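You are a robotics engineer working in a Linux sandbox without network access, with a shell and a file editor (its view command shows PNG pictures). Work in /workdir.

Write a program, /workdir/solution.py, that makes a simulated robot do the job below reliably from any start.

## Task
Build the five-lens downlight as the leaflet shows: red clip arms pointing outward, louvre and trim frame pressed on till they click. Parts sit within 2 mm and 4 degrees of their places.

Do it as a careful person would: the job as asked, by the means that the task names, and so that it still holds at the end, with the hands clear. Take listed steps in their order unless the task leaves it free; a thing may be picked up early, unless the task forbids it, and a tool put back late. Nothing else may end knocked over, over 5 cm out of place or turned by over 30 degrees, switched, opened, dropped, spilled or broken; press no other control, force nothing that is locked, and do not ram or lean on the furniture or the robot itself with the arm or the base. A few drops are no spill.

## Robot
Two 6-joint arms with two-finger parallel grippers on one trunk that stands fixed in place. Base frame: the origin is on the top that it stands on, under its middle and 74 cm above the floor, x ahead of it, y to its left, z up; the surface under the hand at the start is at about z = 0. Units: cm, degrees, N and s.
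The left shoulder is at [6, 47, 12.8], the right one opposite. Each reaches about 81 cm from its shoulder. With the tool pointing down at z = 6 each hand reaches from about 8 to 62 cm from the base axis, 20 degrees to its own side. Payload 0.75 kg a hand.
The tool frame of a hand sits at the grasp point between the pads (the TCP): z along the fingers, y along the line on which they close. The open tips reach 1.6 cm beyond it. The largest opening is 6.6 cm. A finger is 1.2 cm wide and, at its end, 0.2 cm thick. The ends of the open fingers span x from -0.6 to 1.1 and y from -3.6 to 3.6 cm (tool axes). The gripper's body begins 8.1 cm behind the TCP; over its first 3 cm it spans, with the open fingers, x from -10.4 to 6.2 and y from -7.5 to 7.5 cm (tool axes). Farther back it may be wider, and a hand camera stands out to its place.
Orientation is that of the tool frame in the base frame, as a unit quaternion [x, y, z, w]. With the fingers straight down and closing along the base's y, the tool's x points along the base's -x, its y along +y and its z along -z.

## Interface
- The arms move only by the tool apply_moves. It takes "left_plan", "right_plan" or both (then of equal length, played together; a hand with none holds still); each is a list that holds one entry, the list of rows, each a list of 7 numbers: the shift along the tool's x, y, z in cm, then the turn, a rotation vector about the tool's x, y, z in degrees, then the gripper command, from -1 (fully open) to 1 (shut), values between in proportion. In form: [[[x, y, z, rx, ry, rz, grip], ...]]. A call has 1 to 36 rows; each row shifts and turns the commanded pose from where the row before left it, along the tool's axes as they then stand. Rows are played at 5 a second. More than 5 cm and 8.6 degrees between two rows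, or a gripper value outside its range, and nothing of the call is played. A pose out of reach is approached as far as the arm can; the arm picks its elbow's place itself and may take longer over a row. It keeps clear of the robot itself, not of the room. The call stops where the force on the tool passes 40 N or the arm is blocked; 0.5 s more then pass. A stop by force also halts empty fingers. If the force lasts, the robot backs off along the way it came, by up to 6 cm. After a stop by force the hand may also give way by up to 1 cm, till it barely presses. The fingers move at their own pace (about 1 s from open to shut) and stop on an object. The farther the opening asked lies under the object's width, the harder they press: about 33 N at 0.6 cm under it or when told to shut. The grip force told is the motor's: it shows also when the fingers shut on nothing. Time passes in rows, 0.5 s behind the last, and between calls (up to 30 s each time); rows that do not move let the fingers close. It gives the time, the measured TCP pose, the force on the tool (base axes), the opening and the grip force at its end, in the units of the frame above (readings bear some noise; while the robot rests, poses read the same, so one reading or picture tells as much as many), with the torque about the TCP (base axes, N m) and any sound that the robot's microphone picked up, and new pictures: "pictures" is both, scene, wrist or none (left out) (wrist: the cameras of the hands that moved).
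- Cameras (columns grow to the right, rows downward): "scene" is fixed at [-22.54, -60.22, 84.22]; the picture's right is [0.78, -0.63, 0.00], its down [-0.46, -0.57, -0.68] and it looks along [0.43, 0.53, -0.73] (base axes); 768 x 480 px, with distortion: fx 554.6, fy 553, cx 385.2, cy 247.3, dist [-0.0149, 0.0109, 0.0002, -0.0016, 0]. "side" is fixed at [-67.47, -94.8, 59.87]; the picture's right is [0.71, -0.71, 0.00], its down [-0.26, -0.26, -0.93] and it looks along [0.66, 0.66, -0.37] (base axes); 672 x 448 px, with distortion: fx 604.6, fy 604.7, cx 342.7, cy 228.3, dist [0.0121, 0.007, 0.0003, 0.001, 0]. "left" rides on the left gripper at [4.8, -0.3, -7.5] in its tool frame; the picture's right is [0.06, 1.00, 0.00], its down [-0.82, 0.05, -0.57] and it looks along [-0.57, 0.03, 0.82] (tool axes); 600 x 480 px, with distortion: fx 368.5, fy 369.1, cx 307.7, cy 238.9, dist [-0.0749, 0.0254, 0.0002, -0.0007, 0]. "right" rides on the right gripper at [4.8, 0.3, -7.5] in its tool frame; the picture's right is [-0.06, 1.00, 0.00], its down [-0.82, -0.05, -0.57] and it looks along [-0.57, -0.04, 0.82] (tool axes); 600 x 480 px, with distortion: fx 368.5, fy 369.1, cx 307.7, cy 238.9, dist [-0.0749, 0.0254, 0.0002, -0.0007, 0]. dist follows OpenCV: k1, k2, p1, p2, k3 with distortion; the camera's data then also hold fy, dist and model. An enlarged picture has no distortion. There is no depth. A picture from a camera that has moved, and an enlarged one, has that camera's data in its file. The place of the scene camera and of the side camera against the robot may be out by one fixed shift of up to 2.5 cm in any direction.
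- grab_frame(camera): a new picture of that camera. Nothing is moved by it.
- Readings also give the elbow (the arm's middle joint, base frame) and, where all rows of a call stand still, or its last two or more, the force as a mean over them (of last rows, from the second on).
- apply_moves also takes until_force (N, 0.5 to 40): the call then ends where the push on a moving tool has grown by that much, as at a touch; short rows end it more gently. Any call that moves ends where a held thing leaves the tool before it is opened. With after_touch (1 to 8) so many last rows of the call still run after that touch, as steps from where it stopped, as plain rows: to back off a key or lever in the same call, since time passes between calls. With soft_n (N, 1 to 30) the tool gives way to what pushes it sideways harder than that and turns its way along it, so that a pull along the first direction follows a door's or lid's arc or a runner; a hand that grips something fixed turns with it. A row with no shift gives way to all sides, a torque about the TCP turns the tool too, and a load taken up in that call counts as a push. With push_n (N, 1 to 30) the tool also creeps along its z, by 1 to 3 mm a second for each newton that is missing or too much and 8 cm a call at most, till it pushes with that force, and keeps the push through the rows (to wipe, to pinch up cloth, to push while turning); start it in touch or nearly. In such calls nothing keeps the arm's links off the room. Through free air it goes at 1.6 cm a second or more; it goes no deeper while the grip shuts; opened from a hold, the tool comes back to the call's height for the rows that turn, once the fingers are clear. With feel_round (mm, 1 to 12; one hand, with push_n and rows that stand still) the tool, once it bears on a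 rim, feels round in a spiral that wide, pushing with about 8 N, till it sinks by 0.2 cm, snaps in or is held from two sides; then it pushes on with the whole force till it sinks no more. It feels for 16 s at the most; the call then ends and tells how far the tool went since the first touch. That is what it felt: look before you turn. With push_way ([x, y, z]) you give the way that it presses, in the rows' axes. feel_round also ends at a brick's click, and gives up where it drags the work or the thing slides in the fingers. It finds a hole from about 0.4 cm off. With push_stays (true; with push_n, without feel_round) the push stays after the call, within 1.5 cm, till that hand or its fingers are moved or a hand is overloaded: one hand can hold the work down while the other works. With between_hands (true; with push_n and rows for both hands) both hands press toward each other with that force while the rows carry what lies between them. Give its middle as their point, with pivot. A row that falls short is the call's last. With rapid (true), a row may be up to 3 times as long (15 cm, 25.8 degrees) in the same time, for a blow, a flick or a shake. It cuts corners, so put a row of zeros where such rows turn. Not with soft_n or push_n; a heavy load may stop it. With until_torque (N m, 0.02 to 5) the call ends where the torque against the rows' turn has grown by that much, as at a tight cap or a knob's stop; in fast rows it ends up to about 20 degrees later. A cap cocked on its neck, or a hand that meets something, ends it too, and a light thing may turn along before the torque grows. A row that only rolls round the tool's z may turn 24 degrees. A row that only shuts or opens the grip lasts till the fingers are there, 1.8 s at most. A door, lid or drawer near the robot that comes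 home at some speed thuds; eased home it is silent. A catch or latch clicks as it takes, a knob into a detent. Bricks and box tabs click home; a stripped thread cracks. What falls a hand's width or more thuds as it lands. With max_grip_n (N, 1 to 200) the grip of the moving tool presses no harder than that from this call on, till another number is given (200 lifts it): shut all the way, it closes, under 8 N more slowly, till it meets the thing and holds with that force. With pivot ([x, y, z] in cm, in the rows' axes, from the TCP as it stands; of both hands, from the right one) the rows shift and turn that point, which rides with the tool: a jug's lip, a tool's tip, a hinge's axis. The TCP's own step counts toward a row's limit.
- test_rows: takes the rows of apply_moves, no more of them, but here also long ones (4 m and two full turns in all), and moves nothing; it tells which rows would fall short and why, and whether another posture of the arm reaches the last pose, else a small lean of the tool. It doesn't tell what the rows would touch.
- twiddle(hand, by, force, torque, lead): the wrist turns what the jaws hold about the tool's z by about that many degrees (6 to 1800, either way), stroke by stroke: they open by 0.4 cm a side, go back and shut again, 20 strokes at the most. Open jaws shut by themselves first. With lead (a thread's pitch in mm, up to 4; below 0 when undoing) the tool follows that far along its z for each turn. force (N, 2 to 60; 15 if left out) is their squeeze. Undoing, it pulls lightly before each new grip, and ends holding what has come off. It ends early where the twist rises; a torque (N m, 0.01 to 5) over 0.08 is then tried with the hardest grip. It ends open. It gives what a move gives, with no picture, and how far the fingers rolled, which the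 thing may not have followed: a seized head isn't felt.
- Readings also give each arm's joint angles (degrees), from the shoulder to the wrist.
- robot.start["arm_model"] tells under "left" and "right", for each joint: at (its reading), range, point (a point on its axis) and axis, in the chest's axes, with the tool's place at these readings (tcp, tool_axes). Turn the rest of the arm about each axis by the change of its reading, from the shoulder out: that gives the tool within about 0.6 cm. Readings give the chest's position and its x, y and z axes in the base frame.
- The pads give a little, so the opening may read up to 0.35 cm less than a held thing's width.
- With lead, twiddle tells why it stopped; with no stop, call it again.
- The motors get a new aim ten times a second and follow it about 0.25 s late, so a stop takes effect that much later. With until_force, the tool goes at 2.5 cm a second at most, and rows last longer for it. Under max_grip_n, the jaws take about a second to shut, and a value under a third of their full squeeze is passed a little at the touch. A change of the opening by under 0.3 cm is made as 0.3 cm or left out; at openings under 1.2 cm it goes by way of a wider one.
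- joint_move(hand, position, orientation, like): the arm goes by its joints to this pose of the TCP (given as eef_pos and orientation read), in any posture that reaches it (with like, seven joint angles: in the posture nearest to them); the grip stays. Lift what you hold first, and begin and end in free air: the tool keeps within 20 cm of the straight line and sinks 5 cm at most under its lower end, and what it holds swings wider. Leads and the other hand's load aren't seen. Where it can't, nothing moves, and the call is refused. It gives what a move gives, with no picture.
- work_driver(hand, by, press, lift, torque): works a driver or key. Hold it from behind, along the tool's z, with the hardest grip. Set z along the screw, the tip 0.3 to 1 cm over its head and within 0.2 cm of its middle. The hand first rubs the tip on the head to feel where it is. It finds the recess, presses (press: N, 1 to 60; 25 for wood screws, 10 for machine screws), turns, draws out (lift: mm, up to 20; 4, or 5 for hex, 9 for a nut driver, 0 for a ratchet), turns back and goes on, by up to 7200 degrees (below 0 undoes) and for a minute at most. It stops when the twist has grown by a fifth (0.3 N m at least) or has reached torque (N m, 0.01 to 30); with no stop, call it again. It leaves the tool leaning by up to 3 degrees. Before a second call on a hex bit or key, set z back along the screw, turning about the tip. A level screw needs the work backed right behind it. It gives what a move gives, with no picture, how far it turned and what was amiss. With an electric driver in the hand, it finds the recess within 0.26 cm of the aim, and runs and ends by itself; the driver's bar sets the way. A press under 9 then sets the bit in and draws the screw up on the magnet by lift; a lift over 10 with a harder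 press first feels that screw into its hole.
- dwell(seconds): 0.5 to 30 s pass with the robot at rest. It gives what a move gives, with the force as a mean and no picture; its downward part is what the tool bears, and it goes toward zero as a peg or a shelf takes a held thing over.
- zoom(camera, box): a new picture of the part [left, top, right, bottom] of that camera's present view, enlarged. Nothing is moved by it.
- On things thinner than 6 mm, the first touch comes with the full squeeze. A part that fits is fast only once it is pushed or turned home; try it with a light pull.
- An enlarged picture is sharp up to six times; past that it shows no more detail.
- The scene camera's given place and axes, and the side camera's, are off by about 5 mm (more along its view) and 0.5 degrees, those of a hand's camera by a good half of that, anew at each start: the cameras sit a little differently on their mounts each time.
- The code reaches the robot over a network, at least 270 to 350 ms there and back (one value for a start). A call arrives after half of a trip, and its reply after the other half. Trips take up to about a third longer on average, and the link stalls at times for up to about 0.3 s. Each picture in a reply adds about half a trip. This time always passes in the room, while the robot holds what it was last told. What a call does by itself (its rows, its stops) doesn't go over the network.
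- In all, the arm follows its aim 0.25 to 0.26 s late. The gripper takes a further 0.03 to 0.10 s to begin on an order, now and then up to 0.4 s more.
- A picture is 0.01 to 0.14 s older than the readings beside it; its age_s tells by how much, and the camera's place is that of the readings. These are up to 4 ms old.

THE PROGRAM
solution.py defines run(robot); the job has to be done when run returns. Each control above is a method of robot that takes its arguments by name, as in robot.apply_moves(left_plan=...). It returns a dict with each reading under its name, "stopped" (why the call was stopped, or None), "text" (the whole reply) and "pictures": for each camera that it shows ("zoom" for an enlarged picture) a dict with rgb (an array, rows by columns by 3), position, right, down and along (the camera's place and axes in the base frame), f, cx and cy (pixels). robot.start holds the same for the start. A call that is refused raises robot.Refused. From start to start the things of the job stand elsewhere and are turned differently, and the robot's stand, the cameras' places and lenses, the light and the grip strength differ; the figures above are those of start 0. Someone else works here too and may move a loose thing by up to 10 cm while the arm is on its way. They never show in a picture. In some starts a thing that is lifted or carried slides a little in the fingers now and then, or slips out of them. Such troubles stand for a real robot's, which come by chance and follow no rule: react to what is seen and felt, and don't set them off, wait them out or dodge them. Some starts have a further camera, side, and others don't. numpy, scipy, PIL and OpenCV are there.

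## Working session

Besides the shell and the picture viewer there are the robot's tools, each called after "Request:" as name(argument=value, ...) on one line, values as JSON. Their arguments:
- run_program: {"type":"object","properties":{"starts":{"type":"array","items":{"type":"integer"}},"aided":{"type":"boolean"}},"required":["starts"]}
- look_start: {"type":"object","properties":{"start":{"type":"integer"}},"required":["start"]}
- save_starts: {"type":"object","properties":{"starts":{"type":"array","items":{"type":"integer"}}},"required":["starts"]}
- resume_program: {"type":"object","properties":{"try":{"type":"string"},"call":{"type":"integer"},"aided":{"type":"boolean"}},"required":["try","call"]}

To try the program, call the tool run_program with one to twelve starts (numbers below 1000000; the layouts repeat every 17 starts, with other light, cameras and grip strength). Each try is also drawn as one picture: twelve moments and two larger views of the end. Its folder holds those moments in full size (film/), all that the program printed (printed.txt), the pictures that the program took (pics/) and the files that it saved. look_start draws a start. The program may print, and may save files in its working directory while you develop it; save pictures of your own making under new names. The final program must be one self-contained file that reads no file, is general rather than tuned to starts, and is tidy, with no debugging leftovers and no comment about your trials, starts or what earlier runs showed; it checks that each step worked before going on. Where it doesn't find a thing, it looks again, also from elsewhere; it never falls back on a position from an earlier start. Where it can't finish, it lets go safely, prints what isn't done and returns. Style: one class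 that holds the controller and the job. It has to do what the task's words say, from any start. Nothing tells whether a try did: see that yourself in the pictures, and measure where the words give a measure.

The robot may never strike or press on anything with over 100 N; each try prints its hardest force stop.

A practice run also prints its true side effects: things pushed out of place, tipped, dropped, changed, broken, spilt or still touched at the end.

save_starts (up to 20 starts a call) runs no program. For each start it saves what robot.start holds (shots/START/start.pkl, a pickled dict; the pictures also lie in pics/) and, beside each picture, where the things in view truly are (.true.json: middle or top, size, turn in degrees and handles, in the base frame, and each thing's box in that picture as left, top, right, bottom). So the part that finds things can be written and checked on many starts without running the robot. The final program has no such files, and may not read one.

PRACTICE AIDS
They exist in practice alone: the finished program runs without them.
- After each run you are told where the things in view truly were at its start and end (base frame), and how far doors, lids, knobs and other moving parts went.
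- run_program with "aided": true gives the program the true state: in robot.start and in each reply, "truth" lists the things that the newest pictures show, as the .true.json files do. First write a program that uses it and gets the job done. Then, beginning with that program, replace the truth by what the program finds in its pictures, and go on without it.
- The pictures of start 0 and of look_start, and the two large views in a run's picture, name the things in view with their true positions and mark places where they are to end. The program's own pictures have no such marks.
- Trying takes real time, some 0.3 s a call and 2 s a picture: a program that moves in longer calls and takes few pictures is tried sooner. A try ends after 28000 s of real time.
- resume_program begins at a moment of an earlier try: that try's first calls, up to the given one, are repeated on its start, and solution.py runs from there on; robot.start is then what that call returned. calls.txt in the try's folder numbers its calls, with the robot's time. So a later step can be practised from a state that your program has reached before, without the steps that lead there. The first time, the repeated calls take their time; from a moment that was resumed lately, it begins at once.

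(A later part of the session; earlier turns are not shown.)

Request:
run_program(starts=[69,71,72,73,74,75,76,77,78,79,80,81], aided=true)

```text
start 69: the program ran to its end; ended at 1431 s after 770 calls; force stops 0; side effects: none; picture: runs/033_start69/film.png
truly, at the start (base frame, cm): narrow downlight body middle [38.1, -5.3, 1.4], turned 128.0 degrees; wide led board middle [32.4, 21.2, 1.7], turned -88.0 degrees; lens carrier middle [18.8, -1.6, 0.7], turned -71.0 degrees; cone lens middle [21.3, 19.3, 0.8], turned -7.0 degrees; cone lens middle [27.2, 38.5, 0.8], turned -123.0 degrees; cone lens middle [45.6, 34.4, 0.8], turned 12.0 degrees; cone lens middle [24.8, 25.8, 1.4], turned -139.0 degrees; cone lens middle [28.2, 0.1, 0.8], turned 175.0 degrees; spring clip middle [16.8, 19.9, 0.3], turned 99.0 degrees; spring clip middle [41.8, 12.8, 1.1], turned -175.0 degrees; glare louvre middle [34.1, -24.4, 1.3], turned 179.0 degrees; trim frame middle [35.0, -43.1, 0.6], turned 70.0 degrees; kitting board middle [32.4, 21.2, 1.0], turned -88.0 degrees; leaflet middle [60.5, -5.2, 13.3], turned -90.0 degrees
truly, at the end (base frame, cm): narrow downlight body middle [30.3, -3.9, 1.4], turned -63.0 degrees; wide led board middle [30.2, -3.8, 2.0], turned -63.0 degrees; lens carrier middle [30.3, -3.9, 2.7], turned 117.0 degrees; cone lens middle [31.5, -6.3, 3.1], turned -121.0 degrees; cone lens middle [32.8, -8.7, 3.1], turned -17.0 degrees; cone lens middle [27.8, 0.9, 3.1], turned -33.0 degrees; cone lens middle [30.3, -3.8, 3.1], turned 77.0 degrees; cone lens middle [29.1, -1.5, 3.1], turned 103.0 degrees; spring clip middle [34.6, -12.3, 2.0], turned -63.0 degrees; spring clip middle [26.0, 4.5, 2.0], turned 117.0 degrees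; glare louvre middle [30.3, -3.9, 4.1], turned 118.0 degrees; trim frame middle [30.3, -3.9, 5.1], turned 118.0 degrees; kitting board middle [32.4, 21.2, 1.0], turned -88.0 degrees
The downlight is built.

start 71: the program ran to its end; ended at 1293 s after 687 calls; force stops 0; side effects: none; picture: runs/033_start71/film.png
truly, at the start (base frame, cm): narrow downlight body middle [18.1, 2.6, 1.4], turned -91.0 degrees; wide led board middle [32.0, 25.4, 1.7], turned -88.0 degrees; lens carrier middle [33.8, -6.6, 0.7], turned -38.0 degrees; cone lens middle [23.7, 33.4, 1.4], turned -40.0 degrees; cone lens middle [41.7, 15.3, 1.0], turned -11.0 degrees; cone lens middle [16.8, 25.8, 0.8], turned 16.0 degrees; cone lens middle [23.2, 0.7, 0.8], turned -36.0 degrees; cone lens middle [44.2, 4.0, 0.8], turned -170.0 degrees; spring clip middle [7.9, 12.0, 0.3], turned 7.0 degrees; spring clip middle [46.1, 14.1, 0.3], turned 140.0 degrees; glare louvre middle [24.0, -31.5, 1.3], turned -88.0 degrees; trim frame middle [40.7, -27.3, 0.6], turned 93.0 degrees; kitting board middle [32.0, 25.4, 1.0], turned -88.0 degrees
truly, at the end (base frame, cm): narrow downlight body middle [30.0, 9.1, 1.4], turned 0.0 degrees; wide led board middle [29.9, 9.1, 2.0], turned 0.0 degrees; lens carrier middle [30.0, 9.1, 2.7], turned 180.0 degrees; cone lens middle [32.8, 9.1, 3.1], turned -171.0 degrees; cone lens middle [35.4, 9.1, 3.1], turned 2.0 degrees; cone lens middle [30.1, 9.1, 3.1], turned 106.0 degrees; cone lens middle [24.6, 9.1, 3.1], turned -112.0 degrees; cone lens middle [27.4, 9.1, 3.1], turned 28.0 degrees; spring clip middle [20.6, 9.2, 2.0], turned 180.0 degrees; spring clip middle [39.5, 9.1, 2.0], turned 0.0 degrees; glare louvre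 middle [30.0, 9.1, 4.1], turned 0.0 degrees; trim frame middle [30.0, 9.1, 5.1], turned 0.0 degrees; kitting board middle [32.0, 25.4, 1.0], turned -88.0 degrees
The downlight is built.

start 72: the program ran to its end; ended at 1555 s after 803 calls; force stops 0; side effects: none; picture: runs/033_start72/film.png
truly, at the start (base frame, cm): narrow downlight body middle [17.0, -4.3, 1.4], turned -173.0 degrees; wide led board middle [26.5, 24.2, 1.7], turned -90.0 degrees; lens carrier middle [35.9, -5.8, 0.7], turned 176.0 degrees; cone lens middle [20.7, 40.4, 0.8], turned 122.0 degrees; cone lens middle [41.4, 17.1, 0.8], turned 102.0 degrees; cone lens middle [31.3, 3.7, 0.8], turned -165.0 degrees; cone lens middle [45.2, 33.5, 0.8], turned 57.0 degrees; cone lens middle [10.4, 31.8, 0.8], turned -32.0 degrees; spring clip middle [41.2, 27.9, 0.3], turned -135.0 degrees; spring clip middle [22.2, 10.7, 0.3], turned 29.0 degrees; glare louvre middle [3.1, -22.8, 1.3], turned 103.0 degrees; trim frame middle [34.2, -31.7, 0.6], turned -23.0 degrees; kitting board middle [26.5, 24.2, 1.0], turned -90.0 degrees
truly, at the end (base frame, cm): narrow downlight body middle [31.0, 6.3, 1.4], turned 30.0 degrees; wide led board middle [30.9, 6.3, 2.0], turned -151.0 degrees; lens carrier middle [31.1, 6.3, 2.7], turned -151.0 degrees; cone lens middle [33.4, 7.6, 3.1], turned -42.0 degrees; cone lens middle [26.3, 3.7, 3.1], turned -155.0 degrees; cone lens middle [31.1, 6.3, 3.1], turned 163.0 degrees; cone lens middle [28.7, 5.0, 3.1], turned 84.0 degrees; cone lens middle [35.8, 8.9, 3.1], turned -124.0 degrees; spring clip middle [39.3, 10.9, 2.0], turned 30.0 degrees; spring clip middle [22.8, 1.6, 2.0], turned -150.0 degrees; glare louvre middle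 [31.0, 6.3, 4.1], turned 29.0 degrees; trim frame middle [31.0, 6.3, 5.1], turned -151.0 degrees; kitting board middle [26.5, 24.2, 1.0], turned -90.0 degrees
The downlight is built.

start 73: the program ran to its end; ended at 883 s after 408 calls; force stops 0; side effects: lin lens0 is still touched; picture: runs/033_start73/film.png
truly, at the start (base frame, cm): narrow downlight body middle [36.3, 4.6, 1.4], turned 92.0 degrees; wide led board middle [26.5, 29.2, 1.7], turned -90.0 degrees; lens carrier middle [20.8, 6.6, 0.7], turned -39.0 degrees; cone lens middle [17.3, 38.6, 0.9], turned -76.0 degrees; cone lens middle [39.3, 40.7, 0.8], turned -8.0 degrees; cone lens middle [19.8, 44.6, 0.8], turned 114.0 degrees; cone lens middle [1.7, 17.4, 0.8], turned -9.0 degrees; cone lens middle [8.1, 10.8, 0.8], turned 147.0 degrees; spring clip middle [42.3, 30.0, 0.3], turned 99.0 degrees; spring clip middle [9.6, 18.1, 0.3], turned -49.0 degrees; glare louvre middle [15.5, -21.0, 1.3], turned -23.0 degrees; trim frame middle [36.7, -31.6, 0.6], turned -75.0 degrees; leaflet middle [53.2, -4.6, 13.3], turned -91.0 degrees; kitting board middle [26.5, 29.2, 1.0], turned -90.0 degrees
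truly, at the end (base frame, cm): narrow downlight body middle [30.8, 0.1, 1.4], turned -121.0 degrees; wide led board middle [30.8, 0.1, 2.0], turned 59.0 degrees; lens carrier middle [30.8, 0.2, 2.7], turned -121.0 degrees; cone lens middle [32.5, 44.1, 22.0], turned -42.0 degrees; cone lens middle [32.2, 2.5, 3.1], turned -112.0 degrees; cone lens middle [28.0, -4.5, 3.1], turned 176.0 degrees; cone lens middle [1.7, 17.4, 0.8], turned -9.0 degrees; cone lens middle [29.5, -2.1, 3.1], turned -166.0 degrees; spring clip middle [42.3, 30.0, 0.3], turned 99.0 degrees; spring clip middle [9.6, 18.1, 0.3], turned -49.0 degrees; glare louvre middle [15.5, -21.0, 1.3], turned -23.0 degrees; trim frame middle [36.7, -31.6, 0.6], turned -75.0 degrees; kitting board middle [26.5, 29.2, 1.0], turned -90.0 degrees
Setback: there is no way to the lens.
Setback: there is no room to set the lens down.
Setback: there is no room to set the lens down.
Setback: there is no room to set the lens down.
Setback: there is no room to set the lens down.
Setback: there is no room to set the lens down.
Setback: there is no room to set the lens down.
Setback: there is no room to set the lens down.
Setback: there is no room to set the lens down.
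Setback: there is no room to set the lens down.
Setback: there is no room to set the lens down.
Not done: lens, lens, clip, clip, louvre, trim

start 74: the program ran to its end; ended at 1564 s after 816 calls; force stops 0; side effects: none; picture: runs/033_start74/film.png
truly, at the start (base frame, cm): narrow downlight body middle [34.6, -6.4, 1.4], turned 89.0 degrees; wide led board middle [30.6, 25.5, 1.7], turned -94.0 degrees; lens carrier middle [13.9, -18.5, 0.7], turned 85.0 degrees; cone lens middle [44.8, 28.4, 0.8], turned 53.0 degrees; cone lens middle [47.7, 8.6, 0.8], turned -32.0 degrees; cone lens middle [25.3, 36.5, 1.4], turned 156.0 degrees; cone lens middle [24.7, 3.2, 0.8], turned 34.0 degrees; cone lens middle [14.7, -1.6, 0.8], turned 9.0 degrees; spring clip middle [2.7, 12.5, 0.3], turned 163.0 degrees; spring clip middle [44.3, 21.1, 0.3], turned 83.0 degrees; glare louvre middle [40.8, -12.1, 1.3], turned 95.0 degrees; trim frame middle [38.5, -29.9, 0.6], turned 13.0 degrees; kitting board middle [30.6, 25.5, 1.0], turned -94.0 degrees; leaflet middle [61.3, -0.9, 13.3], turned -91.0 degrees
truly, at the end (base frame, cm): narrow downlight body middle [32.7, -1.1, 1.4], turned -118.0 degrees; wide led board middle [32.7, -1.2, 2.0], turned 62.0 degrees; lens carrier middle [32.7, -1.1, 2.7], turned 62.0 degrees; cone lens middle [35.2, 3.6, 3.1], turned -34.0 degrees; cone lens middle [31.3, -3.5, 3.1], turned -91.0 degrees; cone lens middle [30.1, -5.9, 3.1], turned -53.0 degrees; cone lens middle [32.6, -1.1, 3.1], turned -90.0 degrees; cone lens middle [33.9, 1.3, 3.1], turned 53.0 degrees; spring clip middle [28.2, -9.5, 2.0], turned -118.0 degrees; spring clip middle [37.1, 7.2, 2.0], turned 62.0 degrees; glare louvre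 middle [32.7, -1.1, 4.1], turned 62.0 degrees; trim frame middle [32.7, -1.1, 5.1], turned 62.0 degrees; kitting board middle [30.6, 25.5, 1.0], turned -94.0 degrees
The downlight is built.

start 75: the program ran to its end; ended at 1455 s after 765 calls; force stops 0; side effects: none; picture: runs/033_start75/film.png
truly, at the start (base frame, cm): narrow downlight body middle [30.4, 0.9, 1.4], turned -119.0 degrees; wide led board middle [31.3, 21.9, 1.7], turned -91.0 degrees; lens carrier middle [10.2, -7.4, 0.7], turned 69.0 degrees; cone lens middle [45.0, 22.9, 0.8], turned 170.0 degrees; cone lens middle [25.9, 28.8, 1.4], turned 90.0 degrees; cone lens middle [16.1, 24.6, 0.8], turned 43.0 degrees; cone lens middle [50.7, 27.6, 0.8], turned 101.0 degrees; cone lens middle [29.2, 12.1, 1.4], turned 0.0 degrees; spring clip middle [16.7, 7.6, 0.3], turned 161.0 degrees; spring clip middle [14.8, 29.0, 0.3], turned -9.0 degrees; glare louvre middle [34.1, -29.3, 1.3], turned 70.0 degrees; trim frame middle [42.5, -9.9, 0.6], turned 72.0 degrees; kitting board middle [31.3, 21.9, 1.0], turned -91.0 degrees; leaflet middle [59.9, 0.5, 13.3], turned -91.0 degrees
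truly, at the end (base frame, cm): narrow downlight body middle [28.2, 0.1, 1.4], turned 45.0 degrees; wide led board middle [28.2, 0.2, 2.0], turned -135.0 degrees; lens carrier middle [28.2, 0.2, 2.7], turned -135.0 degrees; cone lens middle [28.2, 0.2, 3.1], turned 96.0 degrees; cone lens middle [26.3, -1.7, 3.1], turned -18.0 degrees; cone lens middle [24.4, -3.6, 3.1], turned 136.0 degrees; cone lens middle [30.1, 2.1, 3.1], turned -126.0 degrees; cone lens middle [32.0, 4.0, 3.1], turned 108.0 degrees; spring clip middle [21.5, -6.5, 2.0], turned -135.0 degrees; spring clip middle [34.9, 6.8, 2.0], turned 45.0 degrees; glare louvre middle [28.2, 0.1, 4.1], turned 45.0 degrees; trim frame middle [28.2, 0.1, 5.1], turned -135.0 degrees; kitting board middle [31.3, 21.9, 1.0], turned -91.0 degrees
The downlight is built.

start 76: the program ran to its end; ended at 1899 s after 975 calls; force stops 0; side effects: none; picture: runs/033_start76/film.png
truly, at the start (base frame, cm): narrow downlight body middle [22.7, 7.8, 1.4], turned -170.0 degrees; wide led board middle [31.5, 24.2, 1.7], turned -90.0 degrees; lens carrier middle [30.4, -15.5, 0.7], turned 175.0 degrees; cone lens middle [19.0, 14.0, 0.8], turned -5.0 degrees; cone lens middle [16.4, 29.6, 0.8], turned -156.0 degrees; cone lens middle [25.4, 36.0, 0.9], turned 75.0 degrees; cone lens middle [27.1, 30.1, 1.4], turned -52.0 degrees; cone lens middle [24.5, 14.4, 1.4], turned -92.0 degrees; spring clip middle [49.0, 36.6, 0.3], turned 153.0 degrees; spring clip middle [45.2, 13.2, 0.3], turned -70.0 degrees; glare louvre middle [19.7, -5.6, 1.3], turned 153.0 degrees; trim frame middle [41.2, -31.1, 0.6], turned -82.0 degrees; kitting board middle [31.5, 24.2, 1.0], turned -90.0 degrees
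truly, at the end (base frame, cm): narrow downlight body middle [29.9, 6.4, 1.4], turned 180.0 degrees; wide led board middle [29.9, 6.5, 2.0], turned 0.0 degrees; lens carrier middle [29.9, 6.5, 2.7], turned 0.0 degrees; cone lens middle [32.6, 6.4, 3.1], turned -28.0 degrees; cone lens middle [35.3, 6.5, 3.1], turned 63.0 degrees; cone lens middle [24.5, 6.5, 3.1], turned 157.0 degrees; cone lens middle [27.2, 6.5, 3.1], turned -9.0 degrees; cone lens middle [29.9, 6.5, 3.1], turned -10.0 degrees; spring clip middle [20.4, 6.5, 2.0], turned 180.0 degrees; spring clip middle [39.3, 6.4, 2.0], turned 0.0 degrees; glare louvre middle [29.9, 6.4, 4.1], turned 180.0 degrees; trim frame middle [29.9, 6.4, 5.1], turned 0.0 degrees; kitting board middle [31.5, 24.2, 1.0], turned -90.0 degrees
Setback: the lens is not where it was.
The downlight is built.

start 77: the program ran to its end; ended at 472 s after 147 calls; force stops 0; side effects: none; picture: runs/033_start77/film.png
truly, at the start (base frame, cm): narrow downlight body middle [12.5, -20.2, 1.4], turned 30.0 degrees; wide led board middle [26.5, 24.2, 1.7], turned -90.0 degrees; lens carrier middle [22.2, -34.9, 0.7], turned -169.0 degrees; cone lens middle [23.0, 39.0, 0.8], turned -12.0 degrees; cone lens middle [29.6, -3.0, 0.8], turned -169.0 degrees; cone lens middle [30.2, 4.1, 0.8], turned -143.0 degrees; cone lens middle [13.5, 2.2, 0.8], turned 41.0 degrees; cone lens middle [19.8, -0.7, 0.8], turned -142.0 degrees; spring clip middle [43.5, 37.1, 0.3], turned 128.0 degrees; spring clip middle [39.7, 19.4, 0.3], turned -5.0 degrees; glare louvre middle [35.7, -9.8, 1.3], turned 161.0 degrees; trim frame middle [35.2, -23.3, 0.6], turned -6.0 degrees; kitting board middle [26.5, 24.2, 1.0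], turned -90.0 degrees; leaflet middle [56.4, 1.6, 13.3], turned -88.0 degrees
truly, at the end (base frame, cm): narrow downlight body middle [16.9, -10.7, 1.7], turned 3.0 degrees; wide led board middle [26.5, 24.2, 1.7], turned -90.0 degrees; lens carrier middle [22.2, -34.9, 0.7], turned -169.0 degrees; cone lens middle [23.0, 39.0, 0.8], turned -12.0 degrees; cone lens middle [29.6, -3.0, 0.8], turned -169.0 degrees; cone lens middle [30.2, 4.1, 0.8], turned -143.0 degrees; cone lens middle [13.5, 2.2, 0.8], turned 41.0 degrees; cone lens middle [19.8, -0.7, 0.8], turned -142.0 degrees; spring clip middle [43.5, 37.1, 0.3], turned 128.0 degrees; spring clip middle [39.7, 19.4, 0.3], turned -5.0 degrees; glare louvre middle [21.8, -21.2, 1.3], turned 79.0 degrees; trim frame middle [35.2, -23.3, 0.6], turned -6.0 degrees; kitting board middle [26.5, 24.2, 1.0], turned -90.0 degrees
Setback: there is no room to build.
Setback: there is no room to build.
Setback: there is no room to build.
Setback: there is no room to build.
Setback: the body is not where it was.
Setback: there is no way to set the body down.
Setback: there is no room to build.
Not done: board, carrier, lens, lens, lens, lens, lens, clip, clip, louvre, trim

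start 78: the program ran to its end; ended at 1579 s after 846 calls; force stops 0; side effects: none; picture: runs/033_start78/film.png
truly, at the start (base frame, cm): narrow downlight body middle [40.7, -27.0, 1.4], turned -6.0 degrees; wide led board middle [29.0, 24.1, 1.7], turned -91.0 degrees; lens carrier middle [16.5, -29.1, 0.7], turned -140.0 degrees; cone lens middle [21.1, 29.8, 1.4], turned -129.0 degrees; cone lens middle [45.2, 27.2, 0.8], turned 40.0 degrees; cone lens middle [30.1, -3.1, 0.8], turned 103.0 degrees; cone lens middle [26.5, 5.3, 0.8], turned -41.0 degrees; cone lens middle [21.6, 15.6, 1.4], turned 37.0 degrees; spring clip middle [44.8, 1.0, 0.3], turned 74.0 degrees; spring clip middle [13.0, 23.6, 0.3], turned 179.0 degrees; glare louvre middle [14.1, -7.4, 1.3], turned 152.0 degrees; trim frame middle [40.1, -11.9, 0.6], turned 104.0 degrees; kitting board middle [29.0, 24.1, 1.0], turned -91.0 degrees; leaflet middle [62.0, -6.0, 13.3], turned -89.0 degrees
truly, at the end (base frame, cm): narrow downlight body middle [31.0, -3.2, 1.4], turned 61.0 degrees; wide led board middle [31.0, -3.1, 2.0], turned -119.0 degrees; lens carrier middle [31.0, -3.2, 2.7], turned -119.0 degrees; cone lens middle [28.4, -7.9, 3.1], turned -129.0 degrees; cone lens middle [33.6, 1.5, 3.1], turned -48.0 degrees; cone lens middle [32.3, -0.9, 3.1], turned 16.0 degrees; cone lens middle [31.0, -3.3, 3.1], turned 166.0 degrees; cone lens middle [29.7, -5.6, 3.1], turned -21.0 degrees; spring clip middle [35.6, 5.0, 2.0], turned 61.0 degrees; spring clip middle [26.4, -11.5, 2.0], turned -119.0 degrees; glare louvre middle [31.0, -3.2, 4.1], turned -119.0 degrees; trim frame middle [31.0, -3.2, 5.1], turned -119.0 degrees; kitting board middle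 [29.0, 24.1, 1.0], turned -91.0 degrees
Setback: the lens is not where it was.
Setback: the lens is not where it was.
The downlight is built.

start 79: the program ran to its end; ended at 1604 s after 860 calls; force stops 0; side effects: none; picture: runs/033_start79/film.png
truly, at the start (base frame, cm): narrow downlight body middle [35.2, 7.4, 1.4], turned 168.0 degrees; wide led board middle [31.5, 24.2, 1.7], turned -90.0 degrees; lens carrier middle [10.1, -27.0, 0.7], turned -152.0 degrees; cone lens middle [20.5, 13.7, 0.8], turned -98.0 degrees; cone lens middle [39.4, 38.5, 0.8], turned -83.0 degrees; cone lens middle [17.2, 1.5, 0.8], turned -49.0 degrees; cone lens middle [18.7, 27.9, 0.8], turned 95.0 degrees; cone lens middle [30.7, -7.4, 0.8], turned -96.0 degrees; spring clip middle [26.2, -0.8, 0.3], turned -28.0 degrees; spring clip middle [45.8, 26.2, 0.3], turned -13.0 degrees; glare louvre middle [27.3, -19.5, 1.3], turned 154.0 degrees; trim frame middle [53.3, -37.9, 0.6], turned 84.0 degrees; kitting board middle [31.5, 24.2, 1.0], turned -90.0 degrees
truly, at the end (base frame, cm): narrow downlight body middle [35.0, 7.8, 1.4], turned 169.0 degrees; wide led board middle [34.9, 7.8, 2.0], turned 168.0 degrees; lens carrier middle [35.0, 7.8, 2.7], turned -11.0 degrees; cone lens middle [32.4, 8.3, 3.1], turned -153.0 degrees; cone lens middle [29.8, 8.8, 3.1], turned -92.0 degrees; cone lens middle [37.7, 7.2, 3.1], turned -110.0 degrees; cone lens middle [35.0, 7.8, 3.1], turned 158.0 degrees; cone lens middle [40.3, 6.7, 3.1], turned -56.0 degrees; spring clip middle [44.3, 5.9, 2.0], turned -11.0 degrees; spring clip middle [25.7, 9.6, 2.0], turned 169.0 degrees; glare louvre middle [35.0, 7.8, 4.1], turned 168.0 degrees; trim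 frame middle [35.0, 7.8, 5.1], turned 168.0 degrees; kitting board middle [31.5, 24.2, 1.0], turned -90.0 degrees
Setback: the arm fell short.
Setback: the louvre is not where it was.
The downlight is built.

start 80: the program ran to its end; ended at 1738 s after 882 calls; force stops 0; side effects: none; picture: runs/033_start80/film.png
truly, at the start (base frame, cm): narrow downlight body middle [21.7, -14.8, 1.4], turned -29.0 degrees; wide led board middle [31.5, 24.2, 1.7], turned -90.0 degrees; lens carrier middle [42.6, -5.3, 0.7], turned 58.0 degrees; cone lens middle [14.1, 15.1, 0.8], turned -155.0 degrees; cone lens middle [23.4, 22.9, 1.4], turned 38.0 degrees; cone lens middle [32.3, 44.0, 0.8], turned 155.0 degrees; cone lens middle [31.4, -5.8, 0.8], turned 133.0 degrees; cone lens middle [16.5, 22.6, 0.8], turned -105.0 degrees; spring clip middle [25.6, -3.1, 0.3], turned 73.0 degrees; spring clip middle [30.4, 4.7, 0.3], turned -101.0 degrees; glare louvre middle [36.1, -22.4, 1.3], turned 91.0 degrees; trim frame middle [54.6, -31.5, 0.6], turned 161.0 degrees; kitting board middle [31.5, 24.2, 1.0], turned -90.0 degrees; leaflet middle [60.1, -3.2, 13.3], turned -92.0 degrees
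truly, at the end (base frame, cm): narrow downlight body middle [32.2, -0.6, 1.4], turned 60.0 degrees; wide led board middle [32.3, -0.5, 2.0], turned -121.0 degrees; lens carrier middle [32.2, -0.5, 2.7], turned 60.0 degrees; cone lens middle [32.2, -0.6, 3.1], turned -94.0 degrees; cone lens middle [33.6, 1.8, 3.1], turned -92.0 degrees; cone lens middle [35.0, 4.1, 3.1], turned -57.0 degrees; cone lens middle [30.8, -2.9, 3.1], turned 2.0 degrees; cone lens middle [29.5, -5.2, 3.1], turned 36.0 degrees; spring clip middle [37.0, 7.6, 2.0], turned 60.0 degrees; spring clip middle [27.5, -8.7, 2.0], turned -120.0 degrees; glare louvre middle [32.2, -0.6, 4.1], turned 60.0 degrees; trim frame middle [32.2, -0.6, 5.1], turned 60.0 degrees; kitting board middle [31.5, 24.2, 1.0], turned -90.0 degrees
Setback: the body is not where it was.
Setback: the lens is not where it was.
Setback: the lens is not where it was.
The downlight is built.

start 81: the program ran to its end; ended at 1851 s after 954 calls; force stops 0; side effects: none; picture: runs/033_start81/film.png
truly, at the start (base frame, cm): narrow downlight body middle [27.2, -10.0, 1.4], turned 91.0 degrees; wide led board middle [29.2, 21.3, 1.7], turned -82.0 degrees; lens carrier middle [36.5, -27.8, 0.7], turned 8.0 degrees; cone lens middle [46.8, 23.5, 0.8], turned 58.0 degrees; cone lens middle [37.5, 5.2, 0.8], turned -29.0 degrees; cone lens middle [23.2, 16.0, 1.4], turned 170.0 degrees; cone lens middle [31.2, 33.5, 0.9], turned -165.0 degrees; cone lens middle [9.1, 2.5, 0.8], turned 5.0 degrees; spring clip middle [29.7, 41.1, 0.3], turned -50.0 degrees; spring clip middle [45.7, 8.3, 0.3], turned 115.0 degrees; glare louvre middle [39.7, -9.0, 1.3], turned 135.0 degrees; trim frame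 middle [31.5, -37.5, 0.6], turned -168.0 degrees; kitting board middle [29.2, 21.3, 1.0], turned -82.0 degrees; leaflet middle [60.5, -1.5, 13.3], turned -87.0 degrees
truly, at the end (base frame, cm): narrow downlight body middle [25.6, -7.0, 1.4], turned 91.0 degrees; wide led board middle [25.6, -6.9, 2.0], turned 91.0 degrees; lens carrier middle [25.6, -7.0, 2.7], turned -89.0 degrees; cone lens middle [25.6, -7.0, 3.1], turned -97.0 degrees; cone lens middle [25.5, -4.4, 3.1], turned -169.0 degrees; cone lens middle [25.5, -1.7, 3.1], turned -141.0 degrees; cone lens middle [25.7, -12.4, 3.1], turned -147.0 degrees; cone lens middle [25.7, -9.7, 3.1], turned 81.0 degrees; spring clip middle [25.4, 2.4, 2.0], turned 91.0 degrees; spring clip middle [25.8, -16.5, 2.0], turned -89.0 degrees; glare louvre middle [25.6, -7.0, 4.1], turned 91.0 degrees; trim frame middle [25.6, -7.0, 5.1], turned -89.0 degrees; kitting board middle [29.2, 21.3, 1.0], turned -82.0 degrees
Setback: there is no way to set the body down.
Setback: the lens did not go in.
Setback: not everything sits right after fitting the lens.
Setback: the lens is not where it was.
Setback: the lens is not where it was.
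The downlight is built.
```

```bash
cd /workdir && ls runs | tail -15 && wc -l dev/src/*.py && cat dev/src/g_plan.py
```

```text
032_start65
032_start66
032_start68
033_start69
033_start71
033_start72
033_start73
033_start74
033_start75
033_start76
033_start77
033_start78
033_start79
033_start80
033_start81
   173 dev/src/a_head.py
   251 dev/src/b_shapes.py
   195 dev/src/c_vision.py
   199 dev/src/d_search.py
   290 dev/src/e_motion.py
   292 dev/src/f_sight.py
   144 dev/src/g_plan.py
   511 dev/src/h_job.py
  2055 total

    # ---- planning

    def pose_costs(self, hand, poses, ignore=()):
        """How awkward hand poses are for the arm; infinite where it cannot take them up."""
        joints = posture(hand, poses)
        room = self.arm_room(hand, joints, ignore=ignore, other_parked=True)
        freedom = joint_room(hand, joints - self.offsets[hand])
        stretch = np.maximum(-38 - joints[..., 2], 0) / 12
        cost = tilt_of(poses) / 20 + np.maximum(2.5 - room, 0) + np.maximum(4 - freedom, 0) / 2 + stretch ** 2
        for other, balked, penalty in self.balked:
            cost += (other == hand) * penalty * np.exp(-(norm(joints - balked, axis=-1) / 25) ** 2)
        return np.where(room > 0.3, cost, np.inf)

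    def on_body(self, pose):
        return bool(np.all(np.abs(inv(self.body.pose) @ pose[:, 3] - [0, 0, 5, 1]) < [9, 2, 3.4, 1]))

    def pick_costs(self, hand, thing, pose=None, chosen=slice(None)):
        """Cost of picking a thing up, for each of its symmetries (rows) and grasps (columns)."""
        kind, pose = thing.kind, thing.pose if pose is None else pose
        choices, awkward = (values[chosen] for values in grasps(kind))
        poses = (pose @ symmetries(kind))[:, None] @ choices
        roll = np.abs(poses[..., 2, 1])
        cost = np.where(roll < 0.56, awkward + 60 * np.maximum(roll - 0.15, 0), np.inf)
        cost += self.on_body(pose) * tilt_of(poses) / 5
        ignore = [thing] + self.assembly() * (kind == "body" or self.on_body(pose))
        for stage in (poses, poses @ shift(z=APPROACH), shift(z=5) @ poses):
            cost[cost < np.inf] += self.pose_costs(hand, stage[cost < np.inf], ignore) / 2
        fingers = np.vstack([finger_balls(WIDTH[kind] + spare) for spare in (0, PLAY)])
        floor = carry(pose, shape_of(kind).corners)[:, 2].min()
        floor -= 1.0 * on_stands(kind, pose)
        tips = placed_balls(poses[cost < np.inf], fingers)
        room = self.clearance(tips, [thing] + ignore * (kind != "lens"), floor - 0.3)
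        squeeze = 8 * np.maximum(0.6 - room, 0) + 30 * np.maximum(-room, 0)
        cost[cost < np.inf] += np.where((room > -0.7) & (tips[..., 2].min(-1) > floor - 0.25), squeeze, np.inf)
        return cost

    def place_costs(self, hand, kind, seat, choices):
        """Cost of bringing a part to a seat (in the base frame), by symmetry and grasp."""
        seats = (seat @ symmetries(kind, True))[:, None]
        poses = np.array([seats @ stage @ choices for stage in (np.eye(4), *pauses(kind))])
        return self.pose_costs(hand, poses, self.assembly()).sum(0) / 2

    def direct_costs(self, hand, kind, seat, spare=0.6):
        """For each grasp, the cost of fitting a part to a seat with it, with spare cm of reach left."""
        choices, costs = grasps(kind)
        good = suits(kind, choices)
        costs = np.full(len(costs), np.inf)
        costs[good] = self.place_costs(hand, kind, shift(*AWAY[hand] * spare) @ seat, choices[good]).min(0)
        return costs

    def free_places(self, balls, ignore):
        """Poses in the middle of the table at which balls have room, with that room."""
        x, y, heading = np.array(list(product(range(16, 44, 3), range(-27, 28, 3), range(0, 360, 15)))).T
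        poses = turn(Z, heading)
        poses[:, 0, 3], poses[:, 1, 3] = x, y
        room = self.clearance(placed_balls(poses, balls), ignore, floor=-9)
        return poses[room > 1.2], room[room > 1.2]

    def moving_costs(self, hand, site):
        """For each grasp of the body, the cost of setting it down at a site with it."""
        poses = (site @ symmetries("body"))[:, None] @ grasps("body")[0]
        return sum(self.pose_costs(hand, shift(*AWAY[hand][:2], z) @ poses, self.assembly()) for z in (0, 7)).min(0)

    def building_cost(self, site, picks, spare):
        """Cost of fitting the remaining parts at a site, given the costs of picking them up."""
        total = 0.0
        for kind in dict.fromkeys(self.to_do()):
            seats = self.free_seats(kind)
            for seat in seats[::max(len(seats) - 1, 1)]:
                fitting = {hand: 2 * self.direct_costs(hand, kind, site @ seat, spare) for hand in HANDS}
                easiest = min(costs.min() for costs in fitting.values())
                if easiest > HOPELESS and kind == self.to_do()[0]:
                    return np.inf
                for part in self.known(kind):
                    direct = min((picks[hand, part] + fitting[hand]).min() for hand in HANDS)
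                    regrasp = easiest + min(picks[hand, part].min() for hand in HANDS)
                    if kind == "board":  # it is hard to pick up from the bare table
                        total += min(direct, regrasp + 200, 300)
                    else:
                        total += min(direct, regrasp + 20, 80) / (1 + (kind in SMALL))
                total += min(easiest / 2, 30)
        return total

    def choose_site(self):
        """Where to build, or None for where the body is, and the loose parts that are in the way."""
        body = self.body
        parts = [thing for thing in self.things if thing.kind in SEATS and thing.seat is None]
        picks = {(hand, part): self.pick_costs(hand, part).min(0) for hand in HANDS for part in parts + [body]}
        movable = [part for part in parts if part.kind != "board" and not self.holder()
                   and min(picks[hand, part].min() for hand in HANDS) < 20]
        sites, room = self.free_places(SITE_BALLS, self.assembly() + movable)
        balls, in_way = placed_balls(sites, SITE_BALLS), np.zeros((len(sites), len(movable)), bool)
        for blocks, part in zip(in_way.T, movable):
            apart = self.clearance(balls, [thing for thing in self.things if thing is not part], floor=-9)
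            blocks[:] = apart < 1.2
            room = np.where(blocks, room, np.minimum(room, apart))
        bother = 20 + 35 * in_way.sum(1) - 3 * np.minimum(room, 4)
        order = np.argsort(norm(sites[:, :2, 3] - [28, 1], axis=1) + bother / 8 + 99 * (sites[:, 1, 0] < 0))
        options = []
        for i in order[:60]:
            moving = min(((0 if self.holder() else picks[hand, body]) + self.moving_costs(hand, sites[i])).min()
                         for hand in ([self.holder()] if self.holder() else HANDS))
            options.append((self.building_cost(sites[i], picks, 2.0) + bother[i] + moving, sites[i],
                            [part for part, blocks in zip(movable, in_way[i]) if blocks]))
        here = standing(*body.pose[:2, 3], heading_of(body.pose))
        if not self.holder() and self.clearance(placed_balls(here, SITE_BALLS), self.assembly(), floor=-9) > 0:
            options.append((self.building_cost(here, picks, 1.5) - 12, None, []))
        best, site, blockers = min(options, key=lambda option: option[0], default=(np.inf, None, []))
        if best == np.inf:
            raise Setback("there is no room to build")
        return site, blockers

    def choose_rest(self, hand, seats):
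        """Where to set the held part down, so that it can best be fitted to one of the seats from
        there, or without seats, so that it is out of the way."""
        part = self.held[hand]
        kind, grasp = part.kind, inv(part.in_hand)
        if on_stands(kind, part.pose):
            return part.pose
        balls = part_balls(kind) + [0, 0, 0, 1.0]
        places, room = self.free_places(balls, [])
        body = self.body.pose
        taken = carry(np.array([body, self.site]), SITE_BALLS[:, :3]).reshape(-1, 3)
        places = places[norm(carry(places, balls[:, :3])[:, :, None] - taken, axis=-1).min((1, 2)) > 6]
        wanted = [28, 0 if seats else 22 * np.sign(SHOULDER[hand][Y])]
        fitting = {other: np.min([self.direct_costs(other, kind, body @ seat) for seat in seats], 0)
                   for other in HANDS if seats}
        usual = ATTITUDES[kind][0] if kind in SMALL else np.eye(4)
        as_it_lay = turn(Z, -heading_of(part.pose)) @ shift(*-part.pose[:3, 3]) @ part.pose
        options = []
        for extra, attitude in ((0, usual), (30, as_it_lay)):
            poses = places @ resting(kind, attitude)
            cost = sum(self.pose_costs(hand, shift(z=z) @ poses @ grasp) for z in (0, 7)) / 2 + extra
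            cost += norm(poses[:, :2, 3] - wanted, axis=1) / 4
            for i in [i for i in np.argsort(cost + self.random.uniform(0, 3, len(cost))) if cost[i] < np.inf][:60]:
                after = [(self.pick_costs(other, part, shift(*AWAY[other]) @ poses[i], costs < np.inf)
                          + costs[costs < np.inf]).min(initial=np.inf) for other, costs in fitting.items()]
                options.append((cost[i] + min(after + [50]), poses[i]))
            if options and min(option[0] for option in options) < 30:
                break
        if not options:
            raise Setback(f"there is no room to set the {kind} down")
        return min(options, key=lambda option: option[0])[1]
```

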